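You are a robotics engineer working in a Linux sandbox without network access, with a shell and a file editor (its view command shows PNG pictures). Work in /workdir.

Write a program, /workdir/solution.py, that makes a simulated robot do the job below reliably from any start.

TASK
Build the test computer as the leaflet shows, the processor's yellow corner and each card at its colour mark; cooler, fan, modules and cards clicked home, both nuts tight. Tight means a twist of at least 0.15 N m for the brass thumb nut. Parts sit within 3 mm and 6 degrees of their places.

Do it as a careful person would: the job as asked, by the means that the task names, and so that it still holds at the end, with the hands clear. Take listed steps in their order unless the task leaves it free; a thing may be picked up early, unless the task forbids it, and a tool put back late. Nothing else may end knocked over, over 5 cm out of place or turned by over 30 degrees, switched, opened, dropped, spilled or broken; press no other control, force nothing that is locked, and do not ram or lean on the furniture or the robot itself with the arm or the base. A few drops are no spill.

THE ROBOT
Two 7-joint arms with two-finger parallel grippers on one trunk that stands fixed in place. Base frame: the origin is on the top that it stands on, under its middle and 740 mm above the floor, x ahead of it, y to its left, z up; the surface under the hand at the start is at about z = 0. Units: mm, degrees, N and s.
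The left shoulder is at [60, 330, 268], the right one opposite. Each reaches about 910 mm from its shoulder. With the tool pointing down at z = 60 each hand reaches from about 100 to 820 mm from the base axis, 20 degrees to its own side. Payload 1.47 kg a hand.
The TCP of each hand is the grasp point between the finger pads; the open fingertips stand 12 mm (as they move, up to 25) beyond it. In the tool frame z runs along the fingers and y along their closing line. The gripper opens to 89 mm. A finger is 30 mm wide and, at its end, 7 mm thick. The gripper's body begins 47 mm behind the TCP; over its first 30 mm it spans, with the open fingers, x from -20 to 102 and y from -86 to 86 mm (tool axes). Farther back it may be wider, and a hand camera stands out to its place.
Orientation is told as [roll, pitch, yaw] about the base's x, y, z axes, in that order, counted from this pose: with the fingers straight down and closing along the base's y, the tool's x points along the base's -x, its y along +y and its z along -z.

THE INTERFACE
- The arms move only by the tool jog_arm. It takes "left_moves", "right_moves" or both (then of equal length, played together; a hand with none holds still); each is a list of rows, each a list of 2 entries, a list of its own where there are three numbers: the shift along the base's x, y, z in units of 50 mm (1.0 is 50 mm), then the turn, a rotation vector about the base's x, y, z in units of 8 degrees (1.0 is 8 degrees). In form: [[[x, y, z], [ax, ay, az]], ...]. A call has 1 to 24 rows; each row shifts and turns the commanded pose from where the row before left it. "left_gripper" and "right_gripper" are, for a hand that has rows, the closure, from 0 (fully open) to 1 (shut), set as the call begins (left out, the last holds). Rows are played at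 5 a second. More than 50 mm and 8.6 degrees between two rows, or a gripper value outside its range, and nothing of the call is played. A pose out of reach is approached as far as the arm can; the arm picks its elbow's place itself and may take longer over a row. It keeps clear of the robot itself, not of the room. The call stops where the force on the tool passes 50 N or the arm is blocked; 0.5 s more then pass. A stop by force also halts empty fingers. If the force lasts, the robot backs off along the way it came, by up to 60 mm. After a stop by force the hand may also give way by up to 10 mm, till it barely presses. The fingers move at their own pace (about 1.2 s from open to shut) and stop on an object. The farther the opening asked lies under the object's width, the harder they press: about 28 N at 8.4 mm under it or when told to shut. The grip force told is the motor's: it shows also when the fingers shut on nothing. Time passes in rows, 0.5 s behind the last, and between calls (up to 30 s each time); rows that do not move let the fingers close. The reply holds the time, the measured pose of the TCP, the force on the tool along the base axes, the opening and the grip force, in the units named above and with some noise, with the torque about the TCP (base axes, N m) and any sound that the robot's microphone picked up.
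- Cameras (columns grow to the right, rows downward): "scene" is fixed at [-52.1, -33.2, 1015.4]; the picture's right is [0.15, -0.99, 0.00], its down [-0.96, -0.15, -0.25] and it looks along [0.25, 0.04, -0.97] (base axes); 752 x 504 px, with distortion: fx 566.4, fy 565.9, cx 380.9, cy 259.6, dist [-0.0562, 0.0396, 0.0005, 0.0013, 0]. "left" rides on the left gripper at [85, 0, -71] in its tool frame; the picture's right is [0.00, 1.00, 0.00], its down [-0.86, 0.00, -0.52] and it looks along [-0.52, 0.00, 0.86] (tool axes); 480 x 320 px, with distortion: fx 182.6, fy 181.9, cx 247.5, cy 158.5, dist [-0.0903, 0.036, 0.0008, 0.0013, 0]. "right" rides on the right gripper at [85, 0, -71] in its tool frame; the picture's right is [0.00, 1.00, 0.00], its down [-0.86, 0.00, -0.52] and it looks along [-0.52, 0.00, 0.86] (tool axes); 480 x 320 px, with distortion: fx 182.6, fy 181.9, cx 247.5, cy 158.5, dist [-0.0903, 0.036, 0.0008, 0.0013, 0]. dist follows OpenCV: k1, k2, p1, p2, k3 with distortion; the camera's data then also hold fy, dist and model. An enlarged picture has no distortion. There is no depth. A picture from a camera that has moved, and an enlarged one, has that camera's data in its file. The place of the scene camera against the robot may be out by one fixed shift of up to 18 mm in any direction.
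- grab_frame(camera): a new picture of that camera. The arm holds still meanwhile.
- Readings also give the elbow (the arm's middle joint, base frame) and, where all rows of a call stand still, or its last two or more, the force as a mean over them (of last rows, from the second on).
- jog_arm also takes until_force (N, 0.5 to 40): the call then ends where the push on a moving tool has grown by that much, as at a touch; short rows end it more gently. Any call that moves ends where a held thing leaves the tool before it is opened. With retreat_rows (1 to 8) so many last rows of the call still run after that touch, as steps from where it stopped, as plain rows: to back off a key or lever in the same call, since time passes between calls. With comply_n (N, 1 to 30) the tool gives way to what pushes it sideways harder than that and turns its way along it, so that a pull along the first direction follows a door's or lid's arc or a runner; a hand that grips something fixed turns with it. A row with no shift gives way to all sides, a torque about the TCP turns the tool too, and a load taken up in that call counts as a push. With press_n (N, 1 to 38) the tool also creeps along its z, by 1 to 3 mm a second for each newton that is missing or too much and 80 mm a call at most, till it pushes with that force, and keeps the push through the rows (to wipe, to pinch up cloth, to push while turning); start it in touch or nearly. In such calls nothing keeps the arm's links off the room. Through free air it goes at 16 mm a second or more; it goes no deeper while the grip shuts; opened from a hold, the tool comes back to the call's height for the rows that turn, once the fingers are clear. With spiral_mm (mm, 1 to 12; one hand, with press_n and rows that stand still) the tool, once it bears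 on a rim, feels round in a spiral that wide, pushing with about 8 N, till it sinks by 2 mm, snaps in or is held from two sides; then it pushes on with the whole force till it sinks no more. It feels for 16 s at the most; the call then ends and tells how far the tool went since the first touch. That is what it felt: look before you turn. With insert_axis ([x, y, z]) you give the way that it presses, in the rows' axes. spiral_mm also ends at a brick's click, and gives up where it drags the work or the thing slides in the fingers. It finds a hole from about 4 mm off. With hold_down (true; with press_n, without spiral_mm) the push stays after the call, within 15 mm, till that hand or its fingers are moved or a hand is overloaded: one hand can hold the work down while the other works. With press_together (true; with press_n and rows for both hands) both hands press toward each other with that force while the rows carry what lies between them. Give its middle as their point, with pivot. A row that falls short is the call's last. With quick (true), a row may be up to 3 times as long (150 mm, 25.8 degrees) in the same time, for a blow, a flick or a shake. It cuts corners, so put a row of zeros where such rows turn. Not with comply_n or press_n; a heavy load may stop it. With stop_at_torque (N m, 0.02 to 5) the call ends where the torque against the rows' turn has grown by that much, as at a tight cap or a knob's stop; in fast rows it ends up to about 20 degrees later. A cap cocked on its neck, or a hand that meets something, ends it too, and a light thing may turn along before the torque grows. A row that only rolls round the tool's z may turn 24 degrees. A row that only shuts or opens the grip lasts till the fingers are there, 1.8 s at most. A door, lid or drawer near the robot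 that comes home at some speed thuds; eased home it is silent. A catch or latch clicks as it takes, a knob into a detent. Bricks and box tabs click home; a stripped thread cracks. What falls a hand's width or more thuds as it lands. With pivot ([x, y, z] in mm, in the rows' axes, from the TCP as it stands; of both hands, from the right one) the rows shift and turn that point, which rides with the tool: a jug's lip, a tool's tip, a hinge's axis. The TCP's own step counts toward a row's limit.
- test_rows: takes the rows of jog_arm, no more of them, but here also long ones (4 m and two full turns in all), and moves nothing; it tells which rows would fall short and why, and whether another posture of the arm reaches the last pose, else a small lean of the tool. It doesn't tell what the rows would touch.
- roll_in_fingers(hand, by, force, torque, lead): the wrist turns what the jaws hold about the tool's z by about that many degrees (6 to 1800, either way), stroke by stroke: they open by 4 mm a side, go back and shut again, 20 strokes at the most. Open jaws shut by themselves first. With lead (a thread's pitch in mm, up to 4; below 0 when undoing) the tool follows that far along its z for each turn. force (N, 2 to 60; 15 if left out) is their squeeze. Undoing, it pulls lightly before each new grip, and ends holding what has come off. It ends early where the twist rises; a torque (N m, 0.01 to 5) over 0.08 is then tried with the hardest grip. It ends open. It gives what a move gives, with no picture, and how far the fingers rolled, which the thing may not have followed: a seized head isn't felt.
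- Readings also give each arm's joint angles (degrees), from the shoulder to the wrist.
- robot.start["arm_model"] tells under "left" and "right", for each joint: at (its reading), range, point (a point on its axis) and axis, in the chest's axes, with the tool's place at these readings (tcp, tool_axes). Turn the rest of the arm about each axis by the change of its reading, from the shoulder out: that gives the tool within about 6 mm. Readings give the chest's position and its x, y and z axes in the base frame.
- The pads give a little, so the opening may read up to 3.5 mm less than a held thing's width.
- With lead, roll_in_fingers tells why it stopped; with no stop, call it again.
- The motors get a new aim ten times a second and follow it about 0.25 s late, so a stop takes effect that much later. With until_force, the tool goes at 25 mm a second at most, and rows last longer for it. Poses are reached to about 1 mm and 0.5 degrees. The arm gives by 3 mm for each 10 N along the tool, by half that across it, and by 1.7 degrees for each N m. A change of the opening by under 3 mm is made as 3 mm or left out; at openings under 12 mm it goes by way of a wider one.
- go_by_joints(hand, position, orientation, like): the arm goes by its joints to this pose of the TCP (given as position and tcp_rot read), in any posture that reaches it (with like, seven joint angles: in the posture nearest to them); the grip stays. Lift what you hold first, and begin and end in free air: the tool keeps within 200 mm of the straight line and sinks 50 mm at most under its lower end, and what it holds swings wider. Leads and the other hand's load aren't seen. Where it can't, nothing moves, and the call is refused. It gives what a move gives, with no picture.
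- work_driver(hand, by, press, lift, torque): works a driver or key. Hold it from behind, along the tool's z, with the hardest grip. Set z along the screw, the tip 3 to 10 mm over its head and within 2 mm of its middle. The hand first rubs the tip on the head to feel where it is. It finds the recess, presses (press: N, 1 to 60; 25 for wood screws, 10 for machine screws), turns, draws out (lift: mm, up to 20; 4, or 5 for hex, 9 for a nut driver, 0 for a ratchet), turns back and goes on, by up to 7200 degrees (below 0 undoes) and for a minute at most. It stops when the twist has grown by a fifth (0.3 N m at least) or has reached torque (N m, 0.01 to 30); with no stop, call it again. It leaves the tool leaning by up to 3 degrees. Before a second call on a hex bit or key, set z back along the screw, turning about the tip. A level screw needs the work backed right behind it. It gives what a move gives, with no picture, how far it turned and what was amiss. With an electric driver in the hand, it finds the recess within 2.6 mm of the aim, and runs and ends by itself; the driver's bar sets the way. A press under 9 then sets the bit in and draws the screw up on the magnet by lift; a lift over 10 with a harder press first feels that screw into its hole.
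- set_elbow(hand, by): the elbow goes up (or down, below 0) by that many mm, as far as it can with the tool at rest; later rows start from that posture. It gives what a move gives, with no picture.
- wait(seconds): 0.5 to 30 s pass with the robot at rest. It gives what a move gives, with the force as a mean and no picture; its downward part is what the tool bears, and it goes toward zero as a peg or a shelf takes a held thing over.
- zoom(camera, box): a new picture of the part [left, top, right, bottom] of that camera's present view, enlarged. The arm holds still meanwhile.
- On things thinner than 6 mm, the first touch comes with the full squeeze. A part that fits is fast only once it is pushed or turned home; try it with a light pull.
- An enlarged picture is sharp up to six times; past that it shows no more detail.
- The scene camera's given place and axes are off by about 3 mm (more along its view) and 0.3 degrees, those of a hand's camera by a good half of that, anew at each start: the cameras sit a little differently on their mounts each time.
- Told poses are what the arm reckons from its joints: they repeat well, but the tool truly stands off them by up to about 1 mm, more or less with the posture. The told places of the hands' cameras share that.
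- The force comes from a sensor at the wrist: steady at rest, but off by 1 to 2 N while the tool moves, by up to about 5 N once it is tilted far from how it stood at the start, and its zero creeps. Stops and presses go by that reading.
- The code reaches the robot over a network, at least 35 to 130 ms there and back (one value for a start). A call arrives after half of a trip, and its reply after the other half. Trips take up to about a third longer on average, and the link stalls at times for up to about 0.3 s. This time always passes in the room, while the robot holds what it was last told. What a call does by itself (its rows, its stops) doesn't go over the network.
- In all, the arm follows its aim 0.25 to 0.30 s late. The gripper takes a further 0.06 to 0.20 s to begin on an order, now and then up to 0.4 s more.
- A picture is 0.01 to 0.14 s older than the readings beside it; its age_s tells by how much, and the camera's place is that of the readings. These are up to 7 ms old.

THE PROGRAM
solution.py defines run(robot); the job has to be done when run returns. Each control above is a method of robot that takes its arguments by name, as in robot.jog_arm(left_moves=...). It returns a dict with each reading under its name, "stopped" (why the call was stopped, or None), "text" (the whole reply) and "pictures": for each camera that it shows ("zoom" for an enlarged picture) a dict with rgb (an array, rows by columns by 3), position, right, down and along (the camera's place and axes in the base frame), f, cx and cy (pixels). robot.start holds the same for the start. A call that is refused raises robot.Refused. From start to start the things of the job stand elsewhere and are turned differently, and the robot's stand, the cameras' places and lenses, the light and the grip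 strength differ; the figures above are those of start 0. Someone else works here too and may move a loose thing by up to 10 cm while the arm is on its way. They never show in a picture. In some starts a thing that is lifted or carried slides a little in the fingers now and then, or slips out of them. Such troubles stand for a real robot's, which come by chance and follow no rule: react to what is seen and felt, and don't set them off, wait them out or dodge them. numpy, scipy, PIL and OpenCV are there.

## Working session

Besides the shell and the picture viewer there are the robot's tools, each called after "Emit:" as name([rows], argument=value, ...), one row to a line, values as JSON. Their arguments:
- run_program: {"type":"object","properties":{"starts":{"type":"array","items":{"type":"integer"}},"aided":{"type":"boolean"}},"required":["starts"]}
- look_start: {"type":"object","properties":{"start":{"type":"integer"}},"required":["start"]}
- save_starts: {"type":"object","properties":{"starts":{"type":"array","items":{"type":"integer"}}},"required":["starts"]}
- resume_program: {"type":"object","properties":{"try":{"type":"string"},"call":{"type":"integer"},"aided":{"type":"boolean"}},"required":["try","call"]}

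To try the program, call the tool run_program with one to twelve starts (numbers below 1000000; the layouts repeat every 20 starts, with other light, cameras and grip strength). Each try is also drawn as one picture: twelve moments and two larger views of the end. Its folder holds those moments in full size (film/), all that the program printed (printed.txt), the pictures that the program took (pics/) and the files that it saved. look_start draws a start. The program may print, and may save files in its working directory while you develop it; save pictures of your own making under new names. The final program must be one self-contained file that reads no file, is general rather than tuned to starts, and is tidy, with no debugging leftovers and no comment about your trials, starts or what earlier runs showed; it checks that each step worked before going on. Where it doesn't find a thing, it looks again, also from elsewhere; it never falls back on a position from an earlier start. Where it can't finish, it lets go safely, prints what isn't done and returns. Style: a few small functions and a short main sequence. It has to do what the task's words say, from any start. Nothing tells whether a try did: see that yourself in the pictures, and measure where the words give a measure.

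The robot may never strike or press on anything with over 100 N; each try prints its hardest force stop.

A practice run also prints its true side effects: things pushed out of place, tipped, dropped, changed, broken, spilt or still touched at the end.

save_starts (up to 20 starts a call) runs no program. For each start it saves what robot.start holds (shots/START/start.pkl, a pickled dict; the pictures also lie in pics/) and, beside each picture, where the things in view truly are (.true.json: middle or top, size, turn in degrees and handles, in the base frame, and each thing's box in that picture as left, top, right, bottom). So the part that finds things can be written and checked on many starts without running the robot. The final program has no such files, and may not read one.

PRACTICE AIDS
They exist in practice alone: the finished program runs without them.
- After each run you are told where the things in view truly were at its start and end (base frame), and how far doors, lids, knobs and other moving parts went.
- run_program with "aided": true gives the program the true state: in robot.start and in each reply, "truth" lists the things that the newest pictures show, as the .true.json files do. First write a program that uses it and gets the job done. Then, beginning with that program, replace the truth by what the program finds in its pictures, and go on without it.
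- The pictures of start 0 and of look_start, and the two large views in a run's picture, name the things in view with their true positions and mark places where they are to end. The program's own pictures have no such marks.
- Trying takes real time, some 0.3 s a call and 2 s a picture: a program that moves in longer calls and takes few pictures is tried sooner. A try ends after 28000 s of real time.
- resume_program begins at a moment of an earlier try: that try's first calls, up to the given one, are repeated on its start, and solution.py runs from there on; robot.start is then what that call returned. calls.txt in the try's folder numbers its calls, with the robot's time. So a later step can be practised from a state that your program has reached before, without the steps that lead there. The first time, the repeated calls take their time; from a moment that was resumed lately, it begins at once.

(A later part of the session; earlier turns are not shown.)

View /workdir/v/a.png

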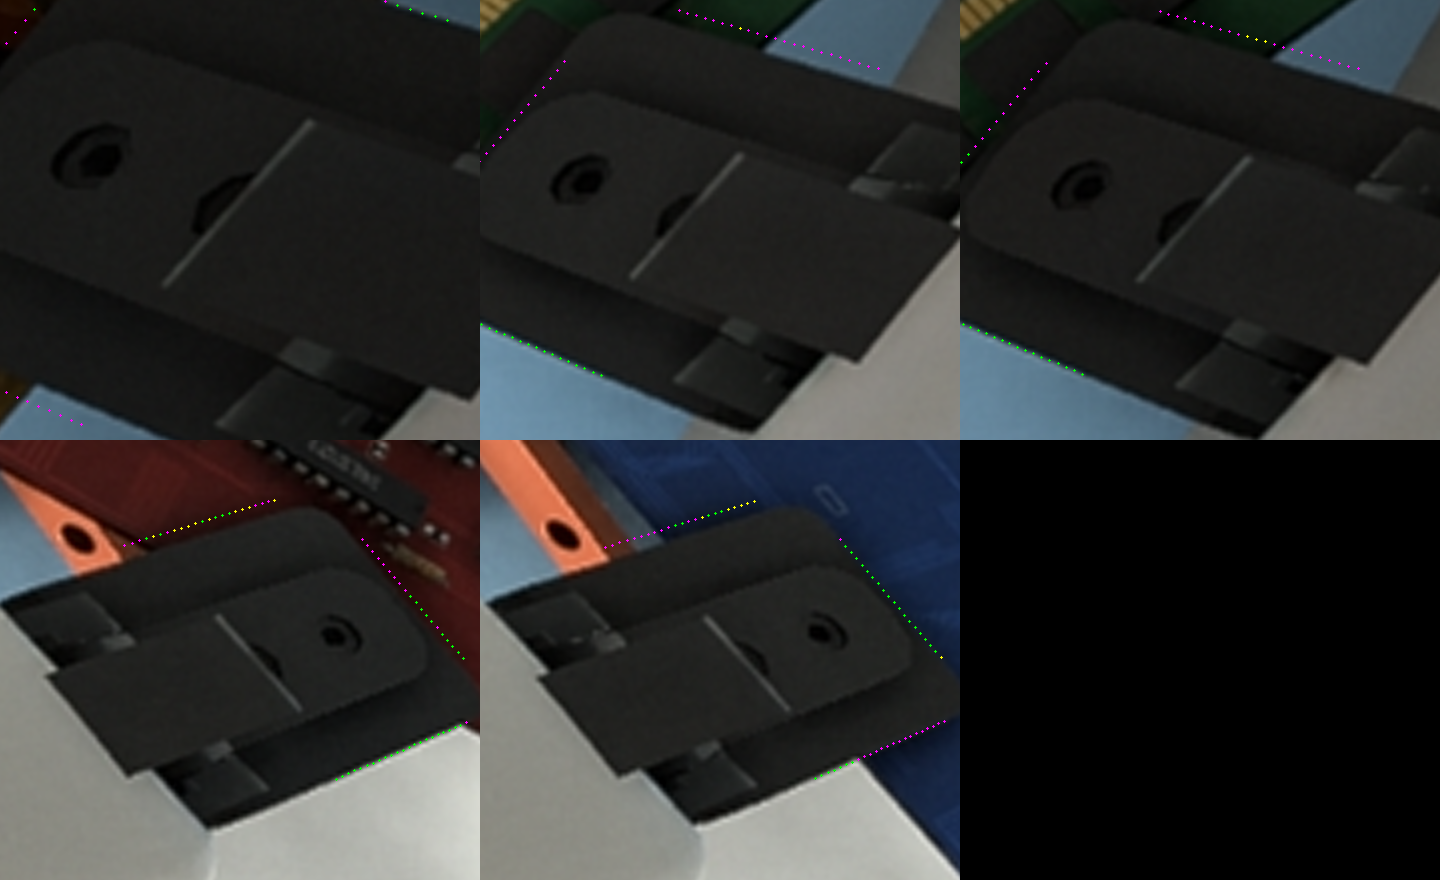

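```bash
cd /workdir && wc -l src/* dev/* && cat src/a_geometry.py src/b_shapes.py
```

```text
       95 src/a_geometry.py
      144 src/b_shapes.py
      129 src/c_arm.py
      135 src/d_vision.py
      169 src/e_motion.py
      106 src/f_room.py
      125 src/h_skills.py
   202409 dev/all14.pkl
   202445 dev/all14b.pkl
       16 dev/armviz.py
       20 dev/armviz2.py
       12 dev/armviz3.py
       22 dev/armviz4.py
       55 dev/ba.py
       11 dev/build.py
    51188 dev/ch14.pkl
    45847 dev/chip14.pkl
        8 dev/d1.py
       13 dev/d2.py
       33 dev/d3.py
       13 dev/d4.py
        8 dev/d5.py
       10 dev/d6.py
       36 dev/dims.py
       22 dev/dv.py
       59 dev/kin.py
       45 dev/log.py
       12 dev/m1.py
        8 dev/m2.py
       21 dev/m3.py
       20 dev/m4.py
       18 dev/m5.py
       26 dev/m6.py
       15 dev/m7.py
       13 dev/m8.py
       73 dev/meas.py
        3 dev/pr.sh
        3 dev/s1.py
       18 dev/s2.py
        8 dev/show.py
    99564 dev/survey14.pkl
   103080 dev/survey14b.pkl
       14 dev/t1.py
       21 dev/t2.py
       29 dev/t3.py
       28 dev/t4.py
        7 dev/t5.py
        9 dev/truthroom.py
       15 dev/x1.py
       21 dev/x2.py
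       15 dev/x3.py
   706216 total
"""Builds the test computer in the leaflet's order. Lengths are in mm, angles in degrees."""
import itertools
from dataclasses import dataclass

import cv2
import numpy as np
from scipy.ndimage import gaussian_filter1d
from scipy.spatial.transform import Rotation


class Trouble(Exception):
    """A step did not work."""


# ---------------------------------------------------------------- geometry

def frame(place=(0, 0, 0), turn=(0, 0, 0)):
    """A 4x4 pose from a position and a rotation vector."""
    pose = np.eye(4)
    pose[:3, :3] = Rotation.from_rotvec(np.array(turn, float), degrees=True).as_matrix()
    pose[:3, 3] = place
    return pose


def upright(x, y, z, yaw=0):
    return frame((x, y, z), (0, 0, yaw))


def raised(pose, height):
    return frame((0, 0, height)) @ pose


def apply(pose, points):
    return np.asarray(points, float) @ pose[:3, :3].T + pose[:3, 3]


def turn_between(first, second):
    return Rotation.from_matrix(second[:3, :3] @ first[:3, :3].T).as_rotvec(degrees=True)


def yaw_of(pose):
    return np.degrees(np.arctan2(pose[1, 0], pose[0, 0]))


def tilt_of(pose):
    return np.degrees(np.arccos(np.clip(pose[2, 2], -1, 1)))


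def unit(vectors):
    return vectors / np.maximum(np.linalg.norm(vectors, axis=-1, keepdims=True), 1e-9)


def box(x, y, z):
    """A box from its three spans, as a row of middle and half sizes."""
    spans = np.array([x, y, z], float)
    return np.r_[spans.mean(1), np.abs(spans[:, 1] - spans[:, 0]) / 2]


def skin(boxes, step):
    """Points spread over the faces of boxes."""
    points = []
    for row in boxes:
        axes = [np.linspace(-1, 1, int(np.ceil(2 * half / step)) + 1) for half in row[3:]]
        grid = np.stack(np.meshgrid(*axes), -1).reshape(-1, 3)
        points.append(row[:3] + row[3:] * grid[np.abs(grid).max(1) == 1])
    return np.concatenate(points)


def distance_to(solids, points):
    """Signed distance from each point to the nearest of solids, a list of (pose, boxes)."""
    nearest = np.full(points.shape[:-1], 1e3)
    for pose, boxes in solids:
        out = np.abs(apply(inv(pose), points)[..., None, :] - boxes[:, :3]) - boxes[:, 3:]
        distance = np.linalg.norm(np.maximum(out, 0), axis=-1) + np.minimum(out.max(-1), 0)
        nearest = np.minimum(nearest, distance.min(-1))
    return nearest


def hidden_by(solids, eye, points):
    """Which points the solids hide from an eye."""
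    hidden = np.zeros(len(points), bool)
    for pose, boxes in solids:
        origin = apply(inv(pose), eye) - boxes[:, :3]
        ray = (points - eye) @ pose[:3, :3]
        ray = np.where(np.abs(ray) < 1e-9, 1e-9, ray)[:, None]
        half = np.maximum(boxes[:, 3:] - 0.3, 0.05)
        ends = np.stack([(-half - origin) / ray, (half - origin) / ray])
        enter, leave = ends.min(0).max(-1), ends.max(0).min(-1)
        hidden |= ((enter < leave) & (enter < 1) & (enter > 0)).any(1)
    return hidden


inv = np.linalg.inv
DOWN = frame(turn=(0, 180, 0))



# ---------------------------------------------------------------- shapes

UP, NO_FACE = np.array([0., 0, 1]), np.zeros(3)


def edge(start, end, faces=(UP, NO_FACE), sign=0, pitch=3):
    """Samples of an edge: point, direction, the faces to its left and right, and +1 if the left one is brighter.

    An edge counts where just one of its two faces is turned to the camera, so one with a single face is a marking.
    """
    start, end = np.array(start, float), np.array(end, float)
    count = max(round(np.linalg.norm(end - start) / pitch), 2)
    return np.array([[*point, *unit(end - start), *faces[0], *faces[1], sign]
                     for point in np.linspace(start, end, count + 2)[1:-1]])


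def rectangle(x, y, half_x, half_y):
    return np.array([(-1, -1), (1, -1), (1, 1), (-1, 1)]) * (half_x, half_y) + (x, y)


def circle(x, y, radius, sides=12):
    angles = np.arange(sides) * 2 * np.pi / sides
    return np.c_[np.cos(angles), np.sin(angles)] * radius * (1 + 4.4 / sides ** 2) + (x, y)


def marking(corners, z, sign, pitch=3):
    """The border of a flat patch that is brighter (+1) or darker (-1) than what is round it."""
    return np.concatenate([edge((*a, z), (*b, z), sign=sign, pitch=pitch)
                           for a, b in zip(corners, np.roll(corners, -1, 0))])


def brows(corners, z, pitch=3):
    """The edges where the top of an upright prism meets its visible, darker sides."""
    return np.concatenate([edge((*a, z), (*b, z), (np.cross(unit(np.r_[b - a, 0]), UP), NO_FACE), 1, pitch)
                           for a, b in zip(corners, np.roll(corners, -1, 0))])


def outline(corners, low, high, sign=0, pitch=3, foot=True):
    """The silhouette of an upright prism; without foot, only that of its top."""
    following = np.roll(corners, -1, 0)
    sides = np.cross(unit(np.c_[following - corners, np.zeros(len(corners))]), UP)
    edges = []
    for k, (a, b) in enumerate(zip(corners, following)):
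        edges.append(edge((*a, high), (*b, high), (UP, sides[k]), sign, pitch))
        if foot:
            edges.append(edge((*a, low), (*b, low), (sides[k], -UP), sign, pitch))
            edges.append(edge((*a, low), (*a, high), (sides[k - 1], sides[k]), sign, pitch))
    return np.concatenate(edges)


def turned(edges, pose):
    return np.c_[apply(pose, edges[:, :3]), (edges[:, 3:12].reshape(-1, 3) @ pose[:3, :3].T).reshape(-1, 9), edges[:, 12]]


def block(x, y, half_x, half_y, low, high):
    return box((x - half_x, x + half_x), (y - half_y, y + half_y), (low, high))


class Shape:
    def __init__(self, boxes, edges):
        self.boxes, self.edges = np.array(boxes), np.concatenate(edges)
        self.skin = skin(self.boxes, 8)
        self.middle = (self.skin.min(0) + self.skin.max(0)) / 2
        self.radius = np.linalg.norm(self.skin - self.middle, axis=1).max()


SOCKET, REGULATOR_SLOT = (55.8, 25.25), (121.95, 25.25)
MEMORY_SLOTS = (69.85, -61.9), (69.85, -85.95)
CARD_SLOTS = (-95.4, 15.25), (-54.72, 15.25), (-14.05, 15.25)
POSTS = (20.3, 25.25), (91.3, 25.25)
STUDS = (-120.6, 90.7), (23.5, 90.7)
MARKS = [rectangle(x, -39.85, 11.15, 8.13) for x, _ in CARD_SLOTS]

CHASSIS = Shape(
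    [block(0, 0, 142, 105, 0, 8), block(0, -10, 138, 90, 8, 15), block(*SOCKET, 22.9, 22.9, 15, 24),
     block(*REGULATOR_SLOT, 4.3, 33.7, 15, 24.2), block(-48.5, 91.2, 79.4, 6.9, 90, 96.7)]
    + [block(*slot, 55.75, 4.2, 15, 23.1) for slot in MEMORY_SLOTS]
    + [block(x, 15.25, 4.65, 44, 15, 29) for x in np.linspace(-95.4, -14.05, 5)]
    + [block(*post, 5.5, 5.5, 15, 28.2) for post in POSTS]
    + [block(*stud, half, half, 8, top) for stud in STUDS for half, top in ((7, 98.5), (2.2, 118))],
    [marking(mark, 14.92, 1, 4) for mark in MARKS]
    + [marking(rectangle(-45.3, -91.8, 22.1, 3.6), 14.92, 1, 5),
       marking(np.array([(19.8, -10.7), (36.2, -10.7), (19.8, 5.7)]), 14.92, 1),
       marking(rectangle(*SOCKET, 18.05, 18.05), 24, -1, 4),
       outline(rectangle(-92.5, -69.9, 13.45, 13.45), 15, 16.3, 0, 6, False),
       outline(rectangle(0, -10, 138, 90), 8, 15, 0, 12, False), outline(rectangle(0, 0, 142, 105), 0, 7.7, 0, 12),
       outline(rectangle(*REGULATOR_SLOT, 4.3, 33.7), 15, 24.25, 0, 4, False),
       outline(rectangle(-48.5, 91.2, 79.4, 6.9), 90, 96.7, 0, 6, False)]
    + [outline(circle(*stud, 2.95), 107, 116, 0, 1.5) for stud in STUDS]
    + [outline(rectangle(*slot, 55.75, 4.17), 15, 23.1, 0, 5, False) for slot in MEMORY_SLOTS]
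    + [outline(rectangle(*slot, 4.65, 44.05), 15, 29, 1, 5, False) for slot in CARD_SLOTS])


def tray(depth, rests):
    """A holder with its back wall and its rests, each given by middle, half sizes and height."""
    rests = [(0, depth - 2.7, 95, 1.7, 28)] + rests
    return Shape([block(0, 0, 95, depth, 0, 10)] + [block(*rest[:4], 10, rest[4]) for rest in rests],
                 [outline(rectangle(0, 0, 95, depth), 0, 10, 0, 6), outline(rectangle(*rests[0][:4]), 10, 28, 0, 8, False)]
                 + [brows(rectangle(*rest[:4]), rest[4], 5) for rest in rests])


CHIP_HOLDER = tray(110, [(-60, -10, 17, 17, 20), (-45, 62, 22, 22, 21), (12, -10, 15, 15, 14), (70, 58, 3.9, 34, 17.5),
                         (-35, -66, 55.5, 3.9, 16), (-35, -98, 55.5, 3.9, 16)])
CARD_HOLDER = tray(100, [(x, -14, 4.8, 44.4, 21.6) for x in (-75, -30, 15)] + [(70, y, 13, 4, 19) for y in (-48, 42)])

PROCESSOR = Shape(
    [block(0, 0, 22.5, 22.5, 0, 2.6), block(0, 0, 13.7, 13.7, 2.6, 4.6)],
    [outline(np.array([(-22.5, -15.6), (-15.6, -22.5), (22.5, -22.5), (22.5, 22.5), (-22.5, 22.5)]), 0, 2.6, 0, 3, False),
     marking(rectangle(0, 0, 13.7, 13.7), 4.6, 1, 2.5), edge((-6.4, -22.5, 2.6), (-22.5, -6.4, 2.6), sign=1, pitch=1.5)])
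COOLER = Shape(
    [block(0, 0, 25.8, 26, 0, 5), block(0, 0, 41, 6, 0, 5)] + [block(x, 0, 0.78, 26, 5, 30) for x in range(-25, 26, 5)]
    + [block(x, 0, 2.4, 2.4, -9, 8.3) for x in (-35.5, 35.5)]
    + [block(*pin, 1, 1, 30, 37) for pin in rectangle(0, 0, 20, 20)],
    [outline(rectangle(x, 0, 0.78, 26), 5, 30, 0, 8, False) for x in range(-25, 26, 5)]
    + [outline(rectangle(0, 0, 25.8, 26), 0, 30), outline(rectangle(0, 0, 41, 6), 0, 5)]
    + [outline(circle(x, 0, 3.5, 8), 5, 8.3, 0, 3, False) for x in (-35.5, 35.5)])
FAN = Shape(
    [block(0, 0, 25, 25, 0, 12)],
    [outline(np.array([(-22, -25), (22, -25), (25, -22), (25, 22), (22, 25), (-22, 25), (-25, 22), (-25, -22)]),
             0, 12, -1), marking(circle(0, 0, 9.55, 20), 12.2, 1)])


def board(half, height, tongue, foot, boxes, edges=()):
    """A circuit board that runs along y and hangs from its top edge, with a tongue between two y."""
    first, last = tongue
    corners = np.array([(half, 0), (-half, 0), (-half, -height), (first, -height), (first, -foot), (last, -foot),
                        (last, -height), (half, -height)])
    return Shape([block(0, 0, 0.8, half, -height, 0), box((-0.8, 0.8), tongue, (-foot, -height)), *boxes],
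                 [turned(outline(corners, -0.8, 0.8, 0, 2), frame(turn=np.full(3, 120 / 3 ** 0.5))), *edges])


REGULATOR = board(33, 37, (-30, 30), 42, [block(-4.5, 0, 4, 30, -34, -17)])
MEMORY = board(54, 26, (-52, 52), 31, [block(0, 0, 1.8, 50, -24, -12)])
CARD = board(60, 62, (-45.5, 34.5), 70,
             [block(5, 0, 4, 58, -60, -20), block(6.7, 60.7, 9, 0.5, -62, 6.5), block(6.7, 66.3, 9, 6, 5.5, 6.5)],
             [marking(rectangle(6.7, 66.3, 9, 6), 6.5, 0, 2)])
BAR = Shape(
    [block(0, 0, 81, 7, 0, 8)],
    [outline(rectangle(0, 0, 81, 7), 0, 8, 0, 4)] + [marking(circle(x, 0, 3.75, 10), 8, 0) for x in (-72, 72)])
NUT = Shape(
    [block(0, 0, 10.4, 6, 5, 15), block(0, 0, 6, 10.4, 5, 15), block(0, 0, 4, 4, 0, 5)],
    [outline(circle(0, 0, 11.8, 24), 5, 14.6), outline(circle(0, 0, 6, 12), 0, 5), marking(circle(0, 0, 3.25), 15, -1)])
```

```bash
cd /workdir && cat src/c_arm.py src/d_vision.py
```

```text
# ---------------------------------------------------------------- the robot's shape and reach

def fingertip(gap):
    """How far the fingertips stand beyond the TCP at this opening."""
    return np.sqrt(55 ** 2 - (gap / 2 - 9) ** 2) - 29.8


def hand_boxes(gap):
    tip, boxes = fingertip(gap), []
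    for side in (-1, 1):
        for half_x, inner, outer, low, high in ((15, 0, 7, 0, 41), (10, 7, 14, 9, 50), (15, 0, 22, 41, 72),
                                                (7, 22, 36, 52, 85), (7, 36, 50, 61, 95)):
            boxes.append(box((-half_x, half_x), side * (gap / 2 + np.array([inner, outer])), (tip - low, tip - high)))
    return np.array(boxes + [box((-27, 27), (-52, 52), (-47, -150)), box((-52, -27), (-18, 18), (-78, -130)),
                             box((70, 106), (-14, 14), (-62, -100)), box((27, 70), (-7, 7), (-90, -125))])


def finger_edges(side, gap=88.8):
    """The silhouette of an open finger as the hand's own camera sees it."""
    pad, tip = side * gap / 2, fingertip(gap)
    lines = (((16, pad + 7.4 * side, tip - 4), (16, pad + 7.4 * side, tip - 17)),
             ((15, pad + 3 * side, tip - 1), (15, pad + 6 * side, tip - 1)),
             ((-10, pad, tip - 1.6), (10, pad, tip - 1.6)), ((-14, pad, tip - 22), (-14, pad, tip - 6)))
    return np.concatenate([edge(*line, ((1, 0, 0), NO_FACE), side, 1) for line in lines])


FINGERS = Shape([block(0, 0, 1, 1, -1, 1)], [finger_edges(-1), finger_edges(1)])
# The back of a finger that holds a board, as it is seen from the tool's +y or -y.
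FINGER_BACKS = Shape([block(0, 0, 1, 1, -1, 1)], [
    edge((x0, 9 * side, z0), (x1, 9 * side, z1), ((0, side, 0), NO_FACE), -side, 1) for side in (-1, 1)
    for x0, z0, x1, z1 in ((-15.5, -5, -15.5, 18), (-10, 23.6, 10, 23.6), (15.5, 18, 15.5, -5))])


def rod(link, start, end, radius, count=2):
    return [(link, *point, radius) for point in np.linspace(start, end, count)]


# Balls (link, x, y, z, radius) that fill the right arm as it points straight up; the left is its mirror image.
ARM_BALLS = np.array(
    rod(0, (0, 0, 40), (0, 0, 200), 50, 4) + rod(0, (0, -5, 268), (0, 20, 268), 52)
    + rod(1, (0, 80, 268), (0, 70, 370), 55) + rod(1, (0, 30, 410), (0, 0, 470), 50)
    + rod(2, (10, 0, 510), (52, 0, 561), 50) + rod(3, (52, -70, 561), (-15, -70, 575), 56)
    + rod(3, (-25, -45, 640), (-25, 0, 730), 52, 3) + rod(4, (-25, 20, 810), (-25, 55, 900), 42)
    + rod(5, (-25, 0, 903), (-101, 0, 903), 46) + rod(5, (-101, 0, 950), (-101, 0, 1000), 44)
    + rod(6, (-101, -22, 1060), (-101, 22, 1060), 40) + rod(6, (-189, 0, 1069), (-150, 0, 1042), 22)
    + rod(6, (-101, -45, 1105), (-101, 45, 1105), 28, 3) + rod(6, (-101, -15, 1155), (-101, 15, 1155), 22))
POLE_BALLS = np.array(rod(0, (2, 0, 120), (-70, 0, 450), 20, 12) + rod(0, (-70, 0, 480), (-120, 0, 900), 45, 8))
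STAND = (np.eye(4), np.array([box((-112, 83), (-30, 30), (82, 110)), block(0, 0, 42, 42, 0, 82)]))
WALL_Y = -505


def ball_gaps(first, first_radii, second, second_radii):
    apart = np.linalg.norm(first[..., :, None, :] - second[..., None, :, :], axis=-1)
    return (apart - first_radii[:, None] - second_radii).min((-1, -2))


class Chain:
    """The kinematics of one arm, for many postures at once."""

    def __init__(self, start, side):
        model = start['arm_model'][side]
        self.mirror = 1 if side == 'right' else -1
        self.rest, self.limits = np.array(model['at']), np.array(model['range'])
        self.axes = unit(np.array(model['axis']))
        self.points = np.array(model['point']) + start['chest position']
        self.tcp = frame(np.array(model['tcp']) + start['chest position'])
        self.tcp[:3, :3] = np.array(model['tool_axes']).T
        self.owner, self.radii = ARM_BALLS[:, 0].astype(int), ARM_BALLS[:, 4]
        straight = ARM_BALLS[:, 1:4] * (1, self.mirror, 1) + (*self.points[0, :2], 0)
        back = inv(self.links(np.zeros((1, 7)))[0])
        self.centres = np.array([(*apply(back[link], point), 1) for link, point in zip(self.owner, straight)])

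    def links(self, joints):
        turns = (joints - self.rest)[..., None] * self.axes
        spins = Rotation.from_rotvec(turns.reshape(-1, 3), degrees=True).as_matrix().reshape(-1, 7, 3, 3)
        links = np.tile(np.eye(4), (len(joints), 7, 1, 1))
        links[..., :3, :3] = spins
        links[..., :3, 3] = self.points - np.einsum('nkij,kj->nki', spins, self.points)
        for k in range(1, 7):
            links[:, k] = links[:, k - 1] @ links[:, k]
        return links

    def tools(self, joints):
        return self.links(joints)[:, 6] @ self.tcp

    def balls(self, joints):
        return np.einsum('nkij,kj->nki', self.links(joints)[:, self.owner, :3], self.centres)

    def solve(self, goal, joints, rounds=30):
        """Takes each posture the shortest way to the goal; tells which got there."""
        joints = joints.copy()
        for _ in range(rounds):
            links = self.links(joints)
            tools = links[:, 6] @ self.tcp
            turn = Rotation.from_matrix(goal[:3, :3] @ tools[:, :3, :3].transpose(0, 2, 1)).as_rotvec()
            error = np.c_[(goal[:3, 3] - tools[:, :3, 3]) / 300, turn]
            axes = np.einsum('nkij,kj->nki', links[..., :3, :3], self.axes)
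            points = np.einsum('nkij,kj->nki', links[..., :3, :3], self.points) + links[..., :3, 3]
            slopes = np.concatenate([np.cross(axes, tools[:, None, :3, 3] - points) / 300, axes], -1)
            square = slopes.transpose(0, 2, 1) @ slopes + 3e-4 * np.eye(6)
            step = np.degrees(slopes @ np.linalg.solve(square, error[..., None]))[..., 0]
            joints += step * 25 / np.maximum(np.abs(step).max(1, keepdims=True), 25)
        return joints, np.abs(error).max(1) < 2e-3

    def postures(self, goal):
        """Elbow-up postures at the goal."""
        out = goal[:2, 3] - self.points[0, :2]
        bearing = np.degrees(np.arctan2(out[1], out[0]))
        seeds = []
        for swivel, lean in itertools.product(range(-75, 76, 15), (-30, 20)):
            spin = self.mirror * (bearing - yaw_of(goal @ DOWN))
            seeds.append([self.mirror * bearing - swivel, lean, swivel, 120, 0, 65, spin % 360 - 180])
        joints, reached = self.solve(goal, np.array(seeds, float))
        joints[:, 4::2] = (joints[:, 4::2] + 180) % 360 - 180
        return joints[reached & (np.abs(joints[:, 2]) < 100) & (joints[:, 5] > 15)]

    def slack(self, joints):
        """Degrees left before any joint's end."""
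        return np.minimum(joints - self.limits[:, 0], self.limits[:, 1] - joints).min(1)

    def own_clearance(self, balls):
        """How far the arm keeps from itself and from the camera's pole."""
        low, high, hand = self.owner <= 1, self.owner >= 4, self.owner == 6
        middle = (self.owner == 2) | (self.owner == 3)
        return np.min([ball_gaps(balls[:, high], self.radii[high], balls[:, low], self.radii[low]),
                       ball_gaps(balls[:, hand], self.radii[hand], balls[:, middle], self.radii[middle]),
                       ball_gaps(balls, self.radii, POLE_BALLS[:, 1:4], POLE_BALLS[:, 4])], 0)



# ---------------------------------------------------------------- seeing

class View:
    """An enlarged picture with its camera, and the hand that hides part of it."""

    def __init__(self, picture, camera, hand):
        self.rgb = picture['rgb'].astype(np.float32)
        self.f, self.centre = picture['f'], np.array([picture['cx'], picture['cy']])
        self.camera, self.eye, self.hand = camera, camera[:3, 3], hand

    def project(self, points):
        local = (points - self.eye) @ self.camera[:3, :3]
        return local[..., :2] / np.maximum(local[..., 2:], 1) * self.f + self.centre

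    def shows(self, points, solids):
        spots = self.project(points)
        shown = ((spots > 3) & (spots < np.array(self.rgb.shape[1::-1]) - 4)).all(1)
        shown[shown] = ~hidden_by(solids + self.hand, self.eye, points[shown])
        return shown

    def edges(self, shape, pose, solids):
        """The shape's edges that show here: their points, their normals in the picture, and their signs."""
        points = apply(pose, shape.edges[:, :3])
        sight = unit(apply(inv(pose), self.eye) - shape.edges[:, :3])
        left, right = ((shape.edges[:, k:k + 3] * sight).sum(1) > 1e-6 for k in (6, 9))
        keep = (left != right) & (np.abs((shape.edges[:, 3:6] * sight).sum(1)) < 0.97)
        keep[keep] = self.shows(points[keep], solids + [(pose, shape.boxes)])
        rows, points = shape.edges[keep], points[keep]
        along = unit(self.project(points + rows[:, 3:6] @ pose[:3, :3].T * 0.1) - self.project(points))
        return rows[:, :3], along[:, ::-1] * (1, -1), rows[:, 12] * np.where(left[keep], 1, -1)

    def nearest_edges(self, spots, normals, signs, reach):
        """For each spot, how far along its normal the picture has a matching edge, and whether it has one."""
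        steps = np.arange(-np.ceil(reach) - 3, np.ceil(reach) + 3.1, 0.5)
        sideways = normals[:, None, None, ::-1] * (1, -1) * np.arange(-2, 3)[:, None]
        grid = (spots[:, None, None] + normals[:, None, None] * steps[:, None, None] + sideways).astype(np.float32)
        strips = cv2.remap(self.rgb, grid.reshape(len(spots), -1, 2), None, cv2.INTER_LINEAR,
                           borderMode=cv2.BORDER_REPLICATE).reshape(*grid.shape[:3], 3)
        slopes = 2 * gaussian_filter1d(strips, 1.5, axis=1, order=1)
        slope = slopes.mean(2)
        strength = np.linalg.norm(slope, axis=2) * (slope.sum(2) * signs[:, None] >= 0)
        ragged = np.linalg.norm(slopes.std(2), axis=2)
        peaks = (strength >= np.roll(strength, 1, 1)) & (strength > np.roll(strength, -1, 1))
        peaks &= (np.abs(steps) <= reach + 0.25) & (strength > FAINT) & (strength > 2 * ragged)
        best = (peaks * np.sqrt(strength) * np.exp(-(steps / reach) ** 2)).argmax(1).clip(1, len(steps) - 2)
        rows = np.arange(len(spots))
        before, at, after = (strength[rows, best + k] for k in (-1, 0, 1))
        return steps[best] + 0.25 * (before - after) / np.minimum(before - 2 * at + after, -1e-6), peaks[rows, best]


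FAINT = 3.0


def edge_maps(rgb):
    """Four layers that tell, whatever the contrast, which way the picture's edges run and which side is brighter."""
    smooth = cv2.GaussianBlur(rgb, (0, 0), 0.7)
    gx, gy = cv2.Sobel(smooth, -1, 1, 0) / 8, cv2.Sobel(smooth, -1, 0, 1) / 8
    xx, xy, yy = (gx * gx).sum(2), (gx * gy).sum(2), (gy * gy).sum(2)
    scale = 2 * cv2.GaussianBlur(xx + yy, (0, 0), 1.6) + FAINT ** 2
    root = np.sqrt(3 * scale)
    return np.dstack([(xx - yy) / scale, 2 * xy / scale, gx.sum(2) / root, gy.sum(2) / root])


def edge_weights(normals, signs):
    """What each of those layers should hold at edges with these normals."""
    x, y = normals.T
    return np.c_[np.c_[x * x - y * y, 2 * x * y] * (signs == 0)[:, None], normals * signs[:, None]].astype(np.float32)


def placed(poses, points):
    return points @ poses[:, :3, :3].transpose(0, 2, 1) + poses[:, None, :3, 3]


class Guess:
    """A pose and how far it may be out: shifts along and turns about the axes of a pivot."""

    def __init__(self, pose, pivot, doubt):
        self.pose, self.pivot, self.doubt = pose, pivot, np.array(doubt, float)

    def changed(self, changes):
        moves = np.tile(np.eye(4), (len(changes), 1, 1))
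        moves[:, :3, :3] = Rotation.from_rotvec(changes[:, 3:], degrees=True).as_matrix()
        moves[:, :3, 3] = changes[:, :3]
        return self.pivot @ moves @ (inv(self.pivot) @ self.pose)


def search(shape, views, guess, solids):
    """The change of the guess that lays the shape's edges best on the pictures' edges."""
    random, doubt, cues = np.random.default_rng(0), guess.doubt, []
    for view in views:
        points, normals, signs = view.edges(shape, guess.pose, solids)
        some = random.permutation(len(points))[:160]
        pixels = view.f / np.linalg.norm(apply(guess.pose, shape.middle) - view.eye)
        cues.append((view, edge_maps(view.rgb), points[some], edge_weights(normals, signs)[some], pixels))
    leaders, count = np.zeros((1, 6)), max(sum(len(cue[2]) for cue in cues), 1)
    for spread in (1, 0.45, 0.2, 0.1, 0.05):
        changes = np.r_[leaders, random.choice(leaders, 2500) + random.normal(size=(2500, 6)) * doubt * spread]
        poses, scores = guess.changed(changes), np.zeros(len(changes))
        for view, maps, points, weights, pixels in cues:
            blur = max(0.5, 0.2 * spread * doubt[:3].max() * pixels)
            u, v = np.rint(view.project(placed(poses, points))).astype(int).T
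            layers = cv2.GaussianBlur(maps, (0, 0), blur)[v.clip(0, len(maps) - 1), u.clip(0, maps.shape[1] - 1)]
            scores += np.einsum('pnk,pk->n', layers, weights) * np.hypot(1, blur / 1.3) / count
        order = np.argsort(0.008 * ((changes / doubt) ** 2).sum(1) - scores)
        leaders = changes[order[:round(10 + 50 * spread)]]
    return leaders[0]


def polish(shape, views, guess, solids, change):
    """Draws the shape's edges onto the nearest ones in the pictures; gives the pose and the share of them found."""
    stiffness = guess.doubt ** -2
    for reach in (3, 2, 1.5, 1.5):
        poses = guess.changed(change + np.r_[np.zeros((1, 6)), 0.01 * np.eye(6)])
        slopes, misses, count = np.zeros((0, 6)), np.zeros(0), 0
        for view in views:
            points, normals, signs = view.edges(shape, poses[0], solids)
            if len(points):
                spots = view.project(placed(poses, points))
                miss, found = view.nearest_edges(spots[0], normals, signs, reach)
                slopes = np.r_[slopes, ((spots[1:] - spots[0]) * normals).sum(2).T[found] / 0.01]
                misses, count = np.r_[misses, miss[found]], count + len(points)
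        step = np.zeros(6)
        for _ in range(5):
            weighted = slopes.T / (1 + ((misses - slopes @ step) / (0.3 * reach)) ** 2) / (1 + count / 40)
            step = np.linalg.solve(weighted @ slopes + np.diag(stiffness), weighted @ misses - stiffness * change)
        change = change + step
    return guess.changed(change[None])[0], (np.abs(misses - slopes @ step) < 1).sum() / max(count, 25)


def fit(shape, views, guess, solids):
    """Where the shape is, and the share of its edges that the pictures show there."""
    starts = np.zeros(6), search(shape, views, guess, solids)
    return max((polish(shape, views, guess, solids, start) for start in starts), key=lambda found: found[1])
```

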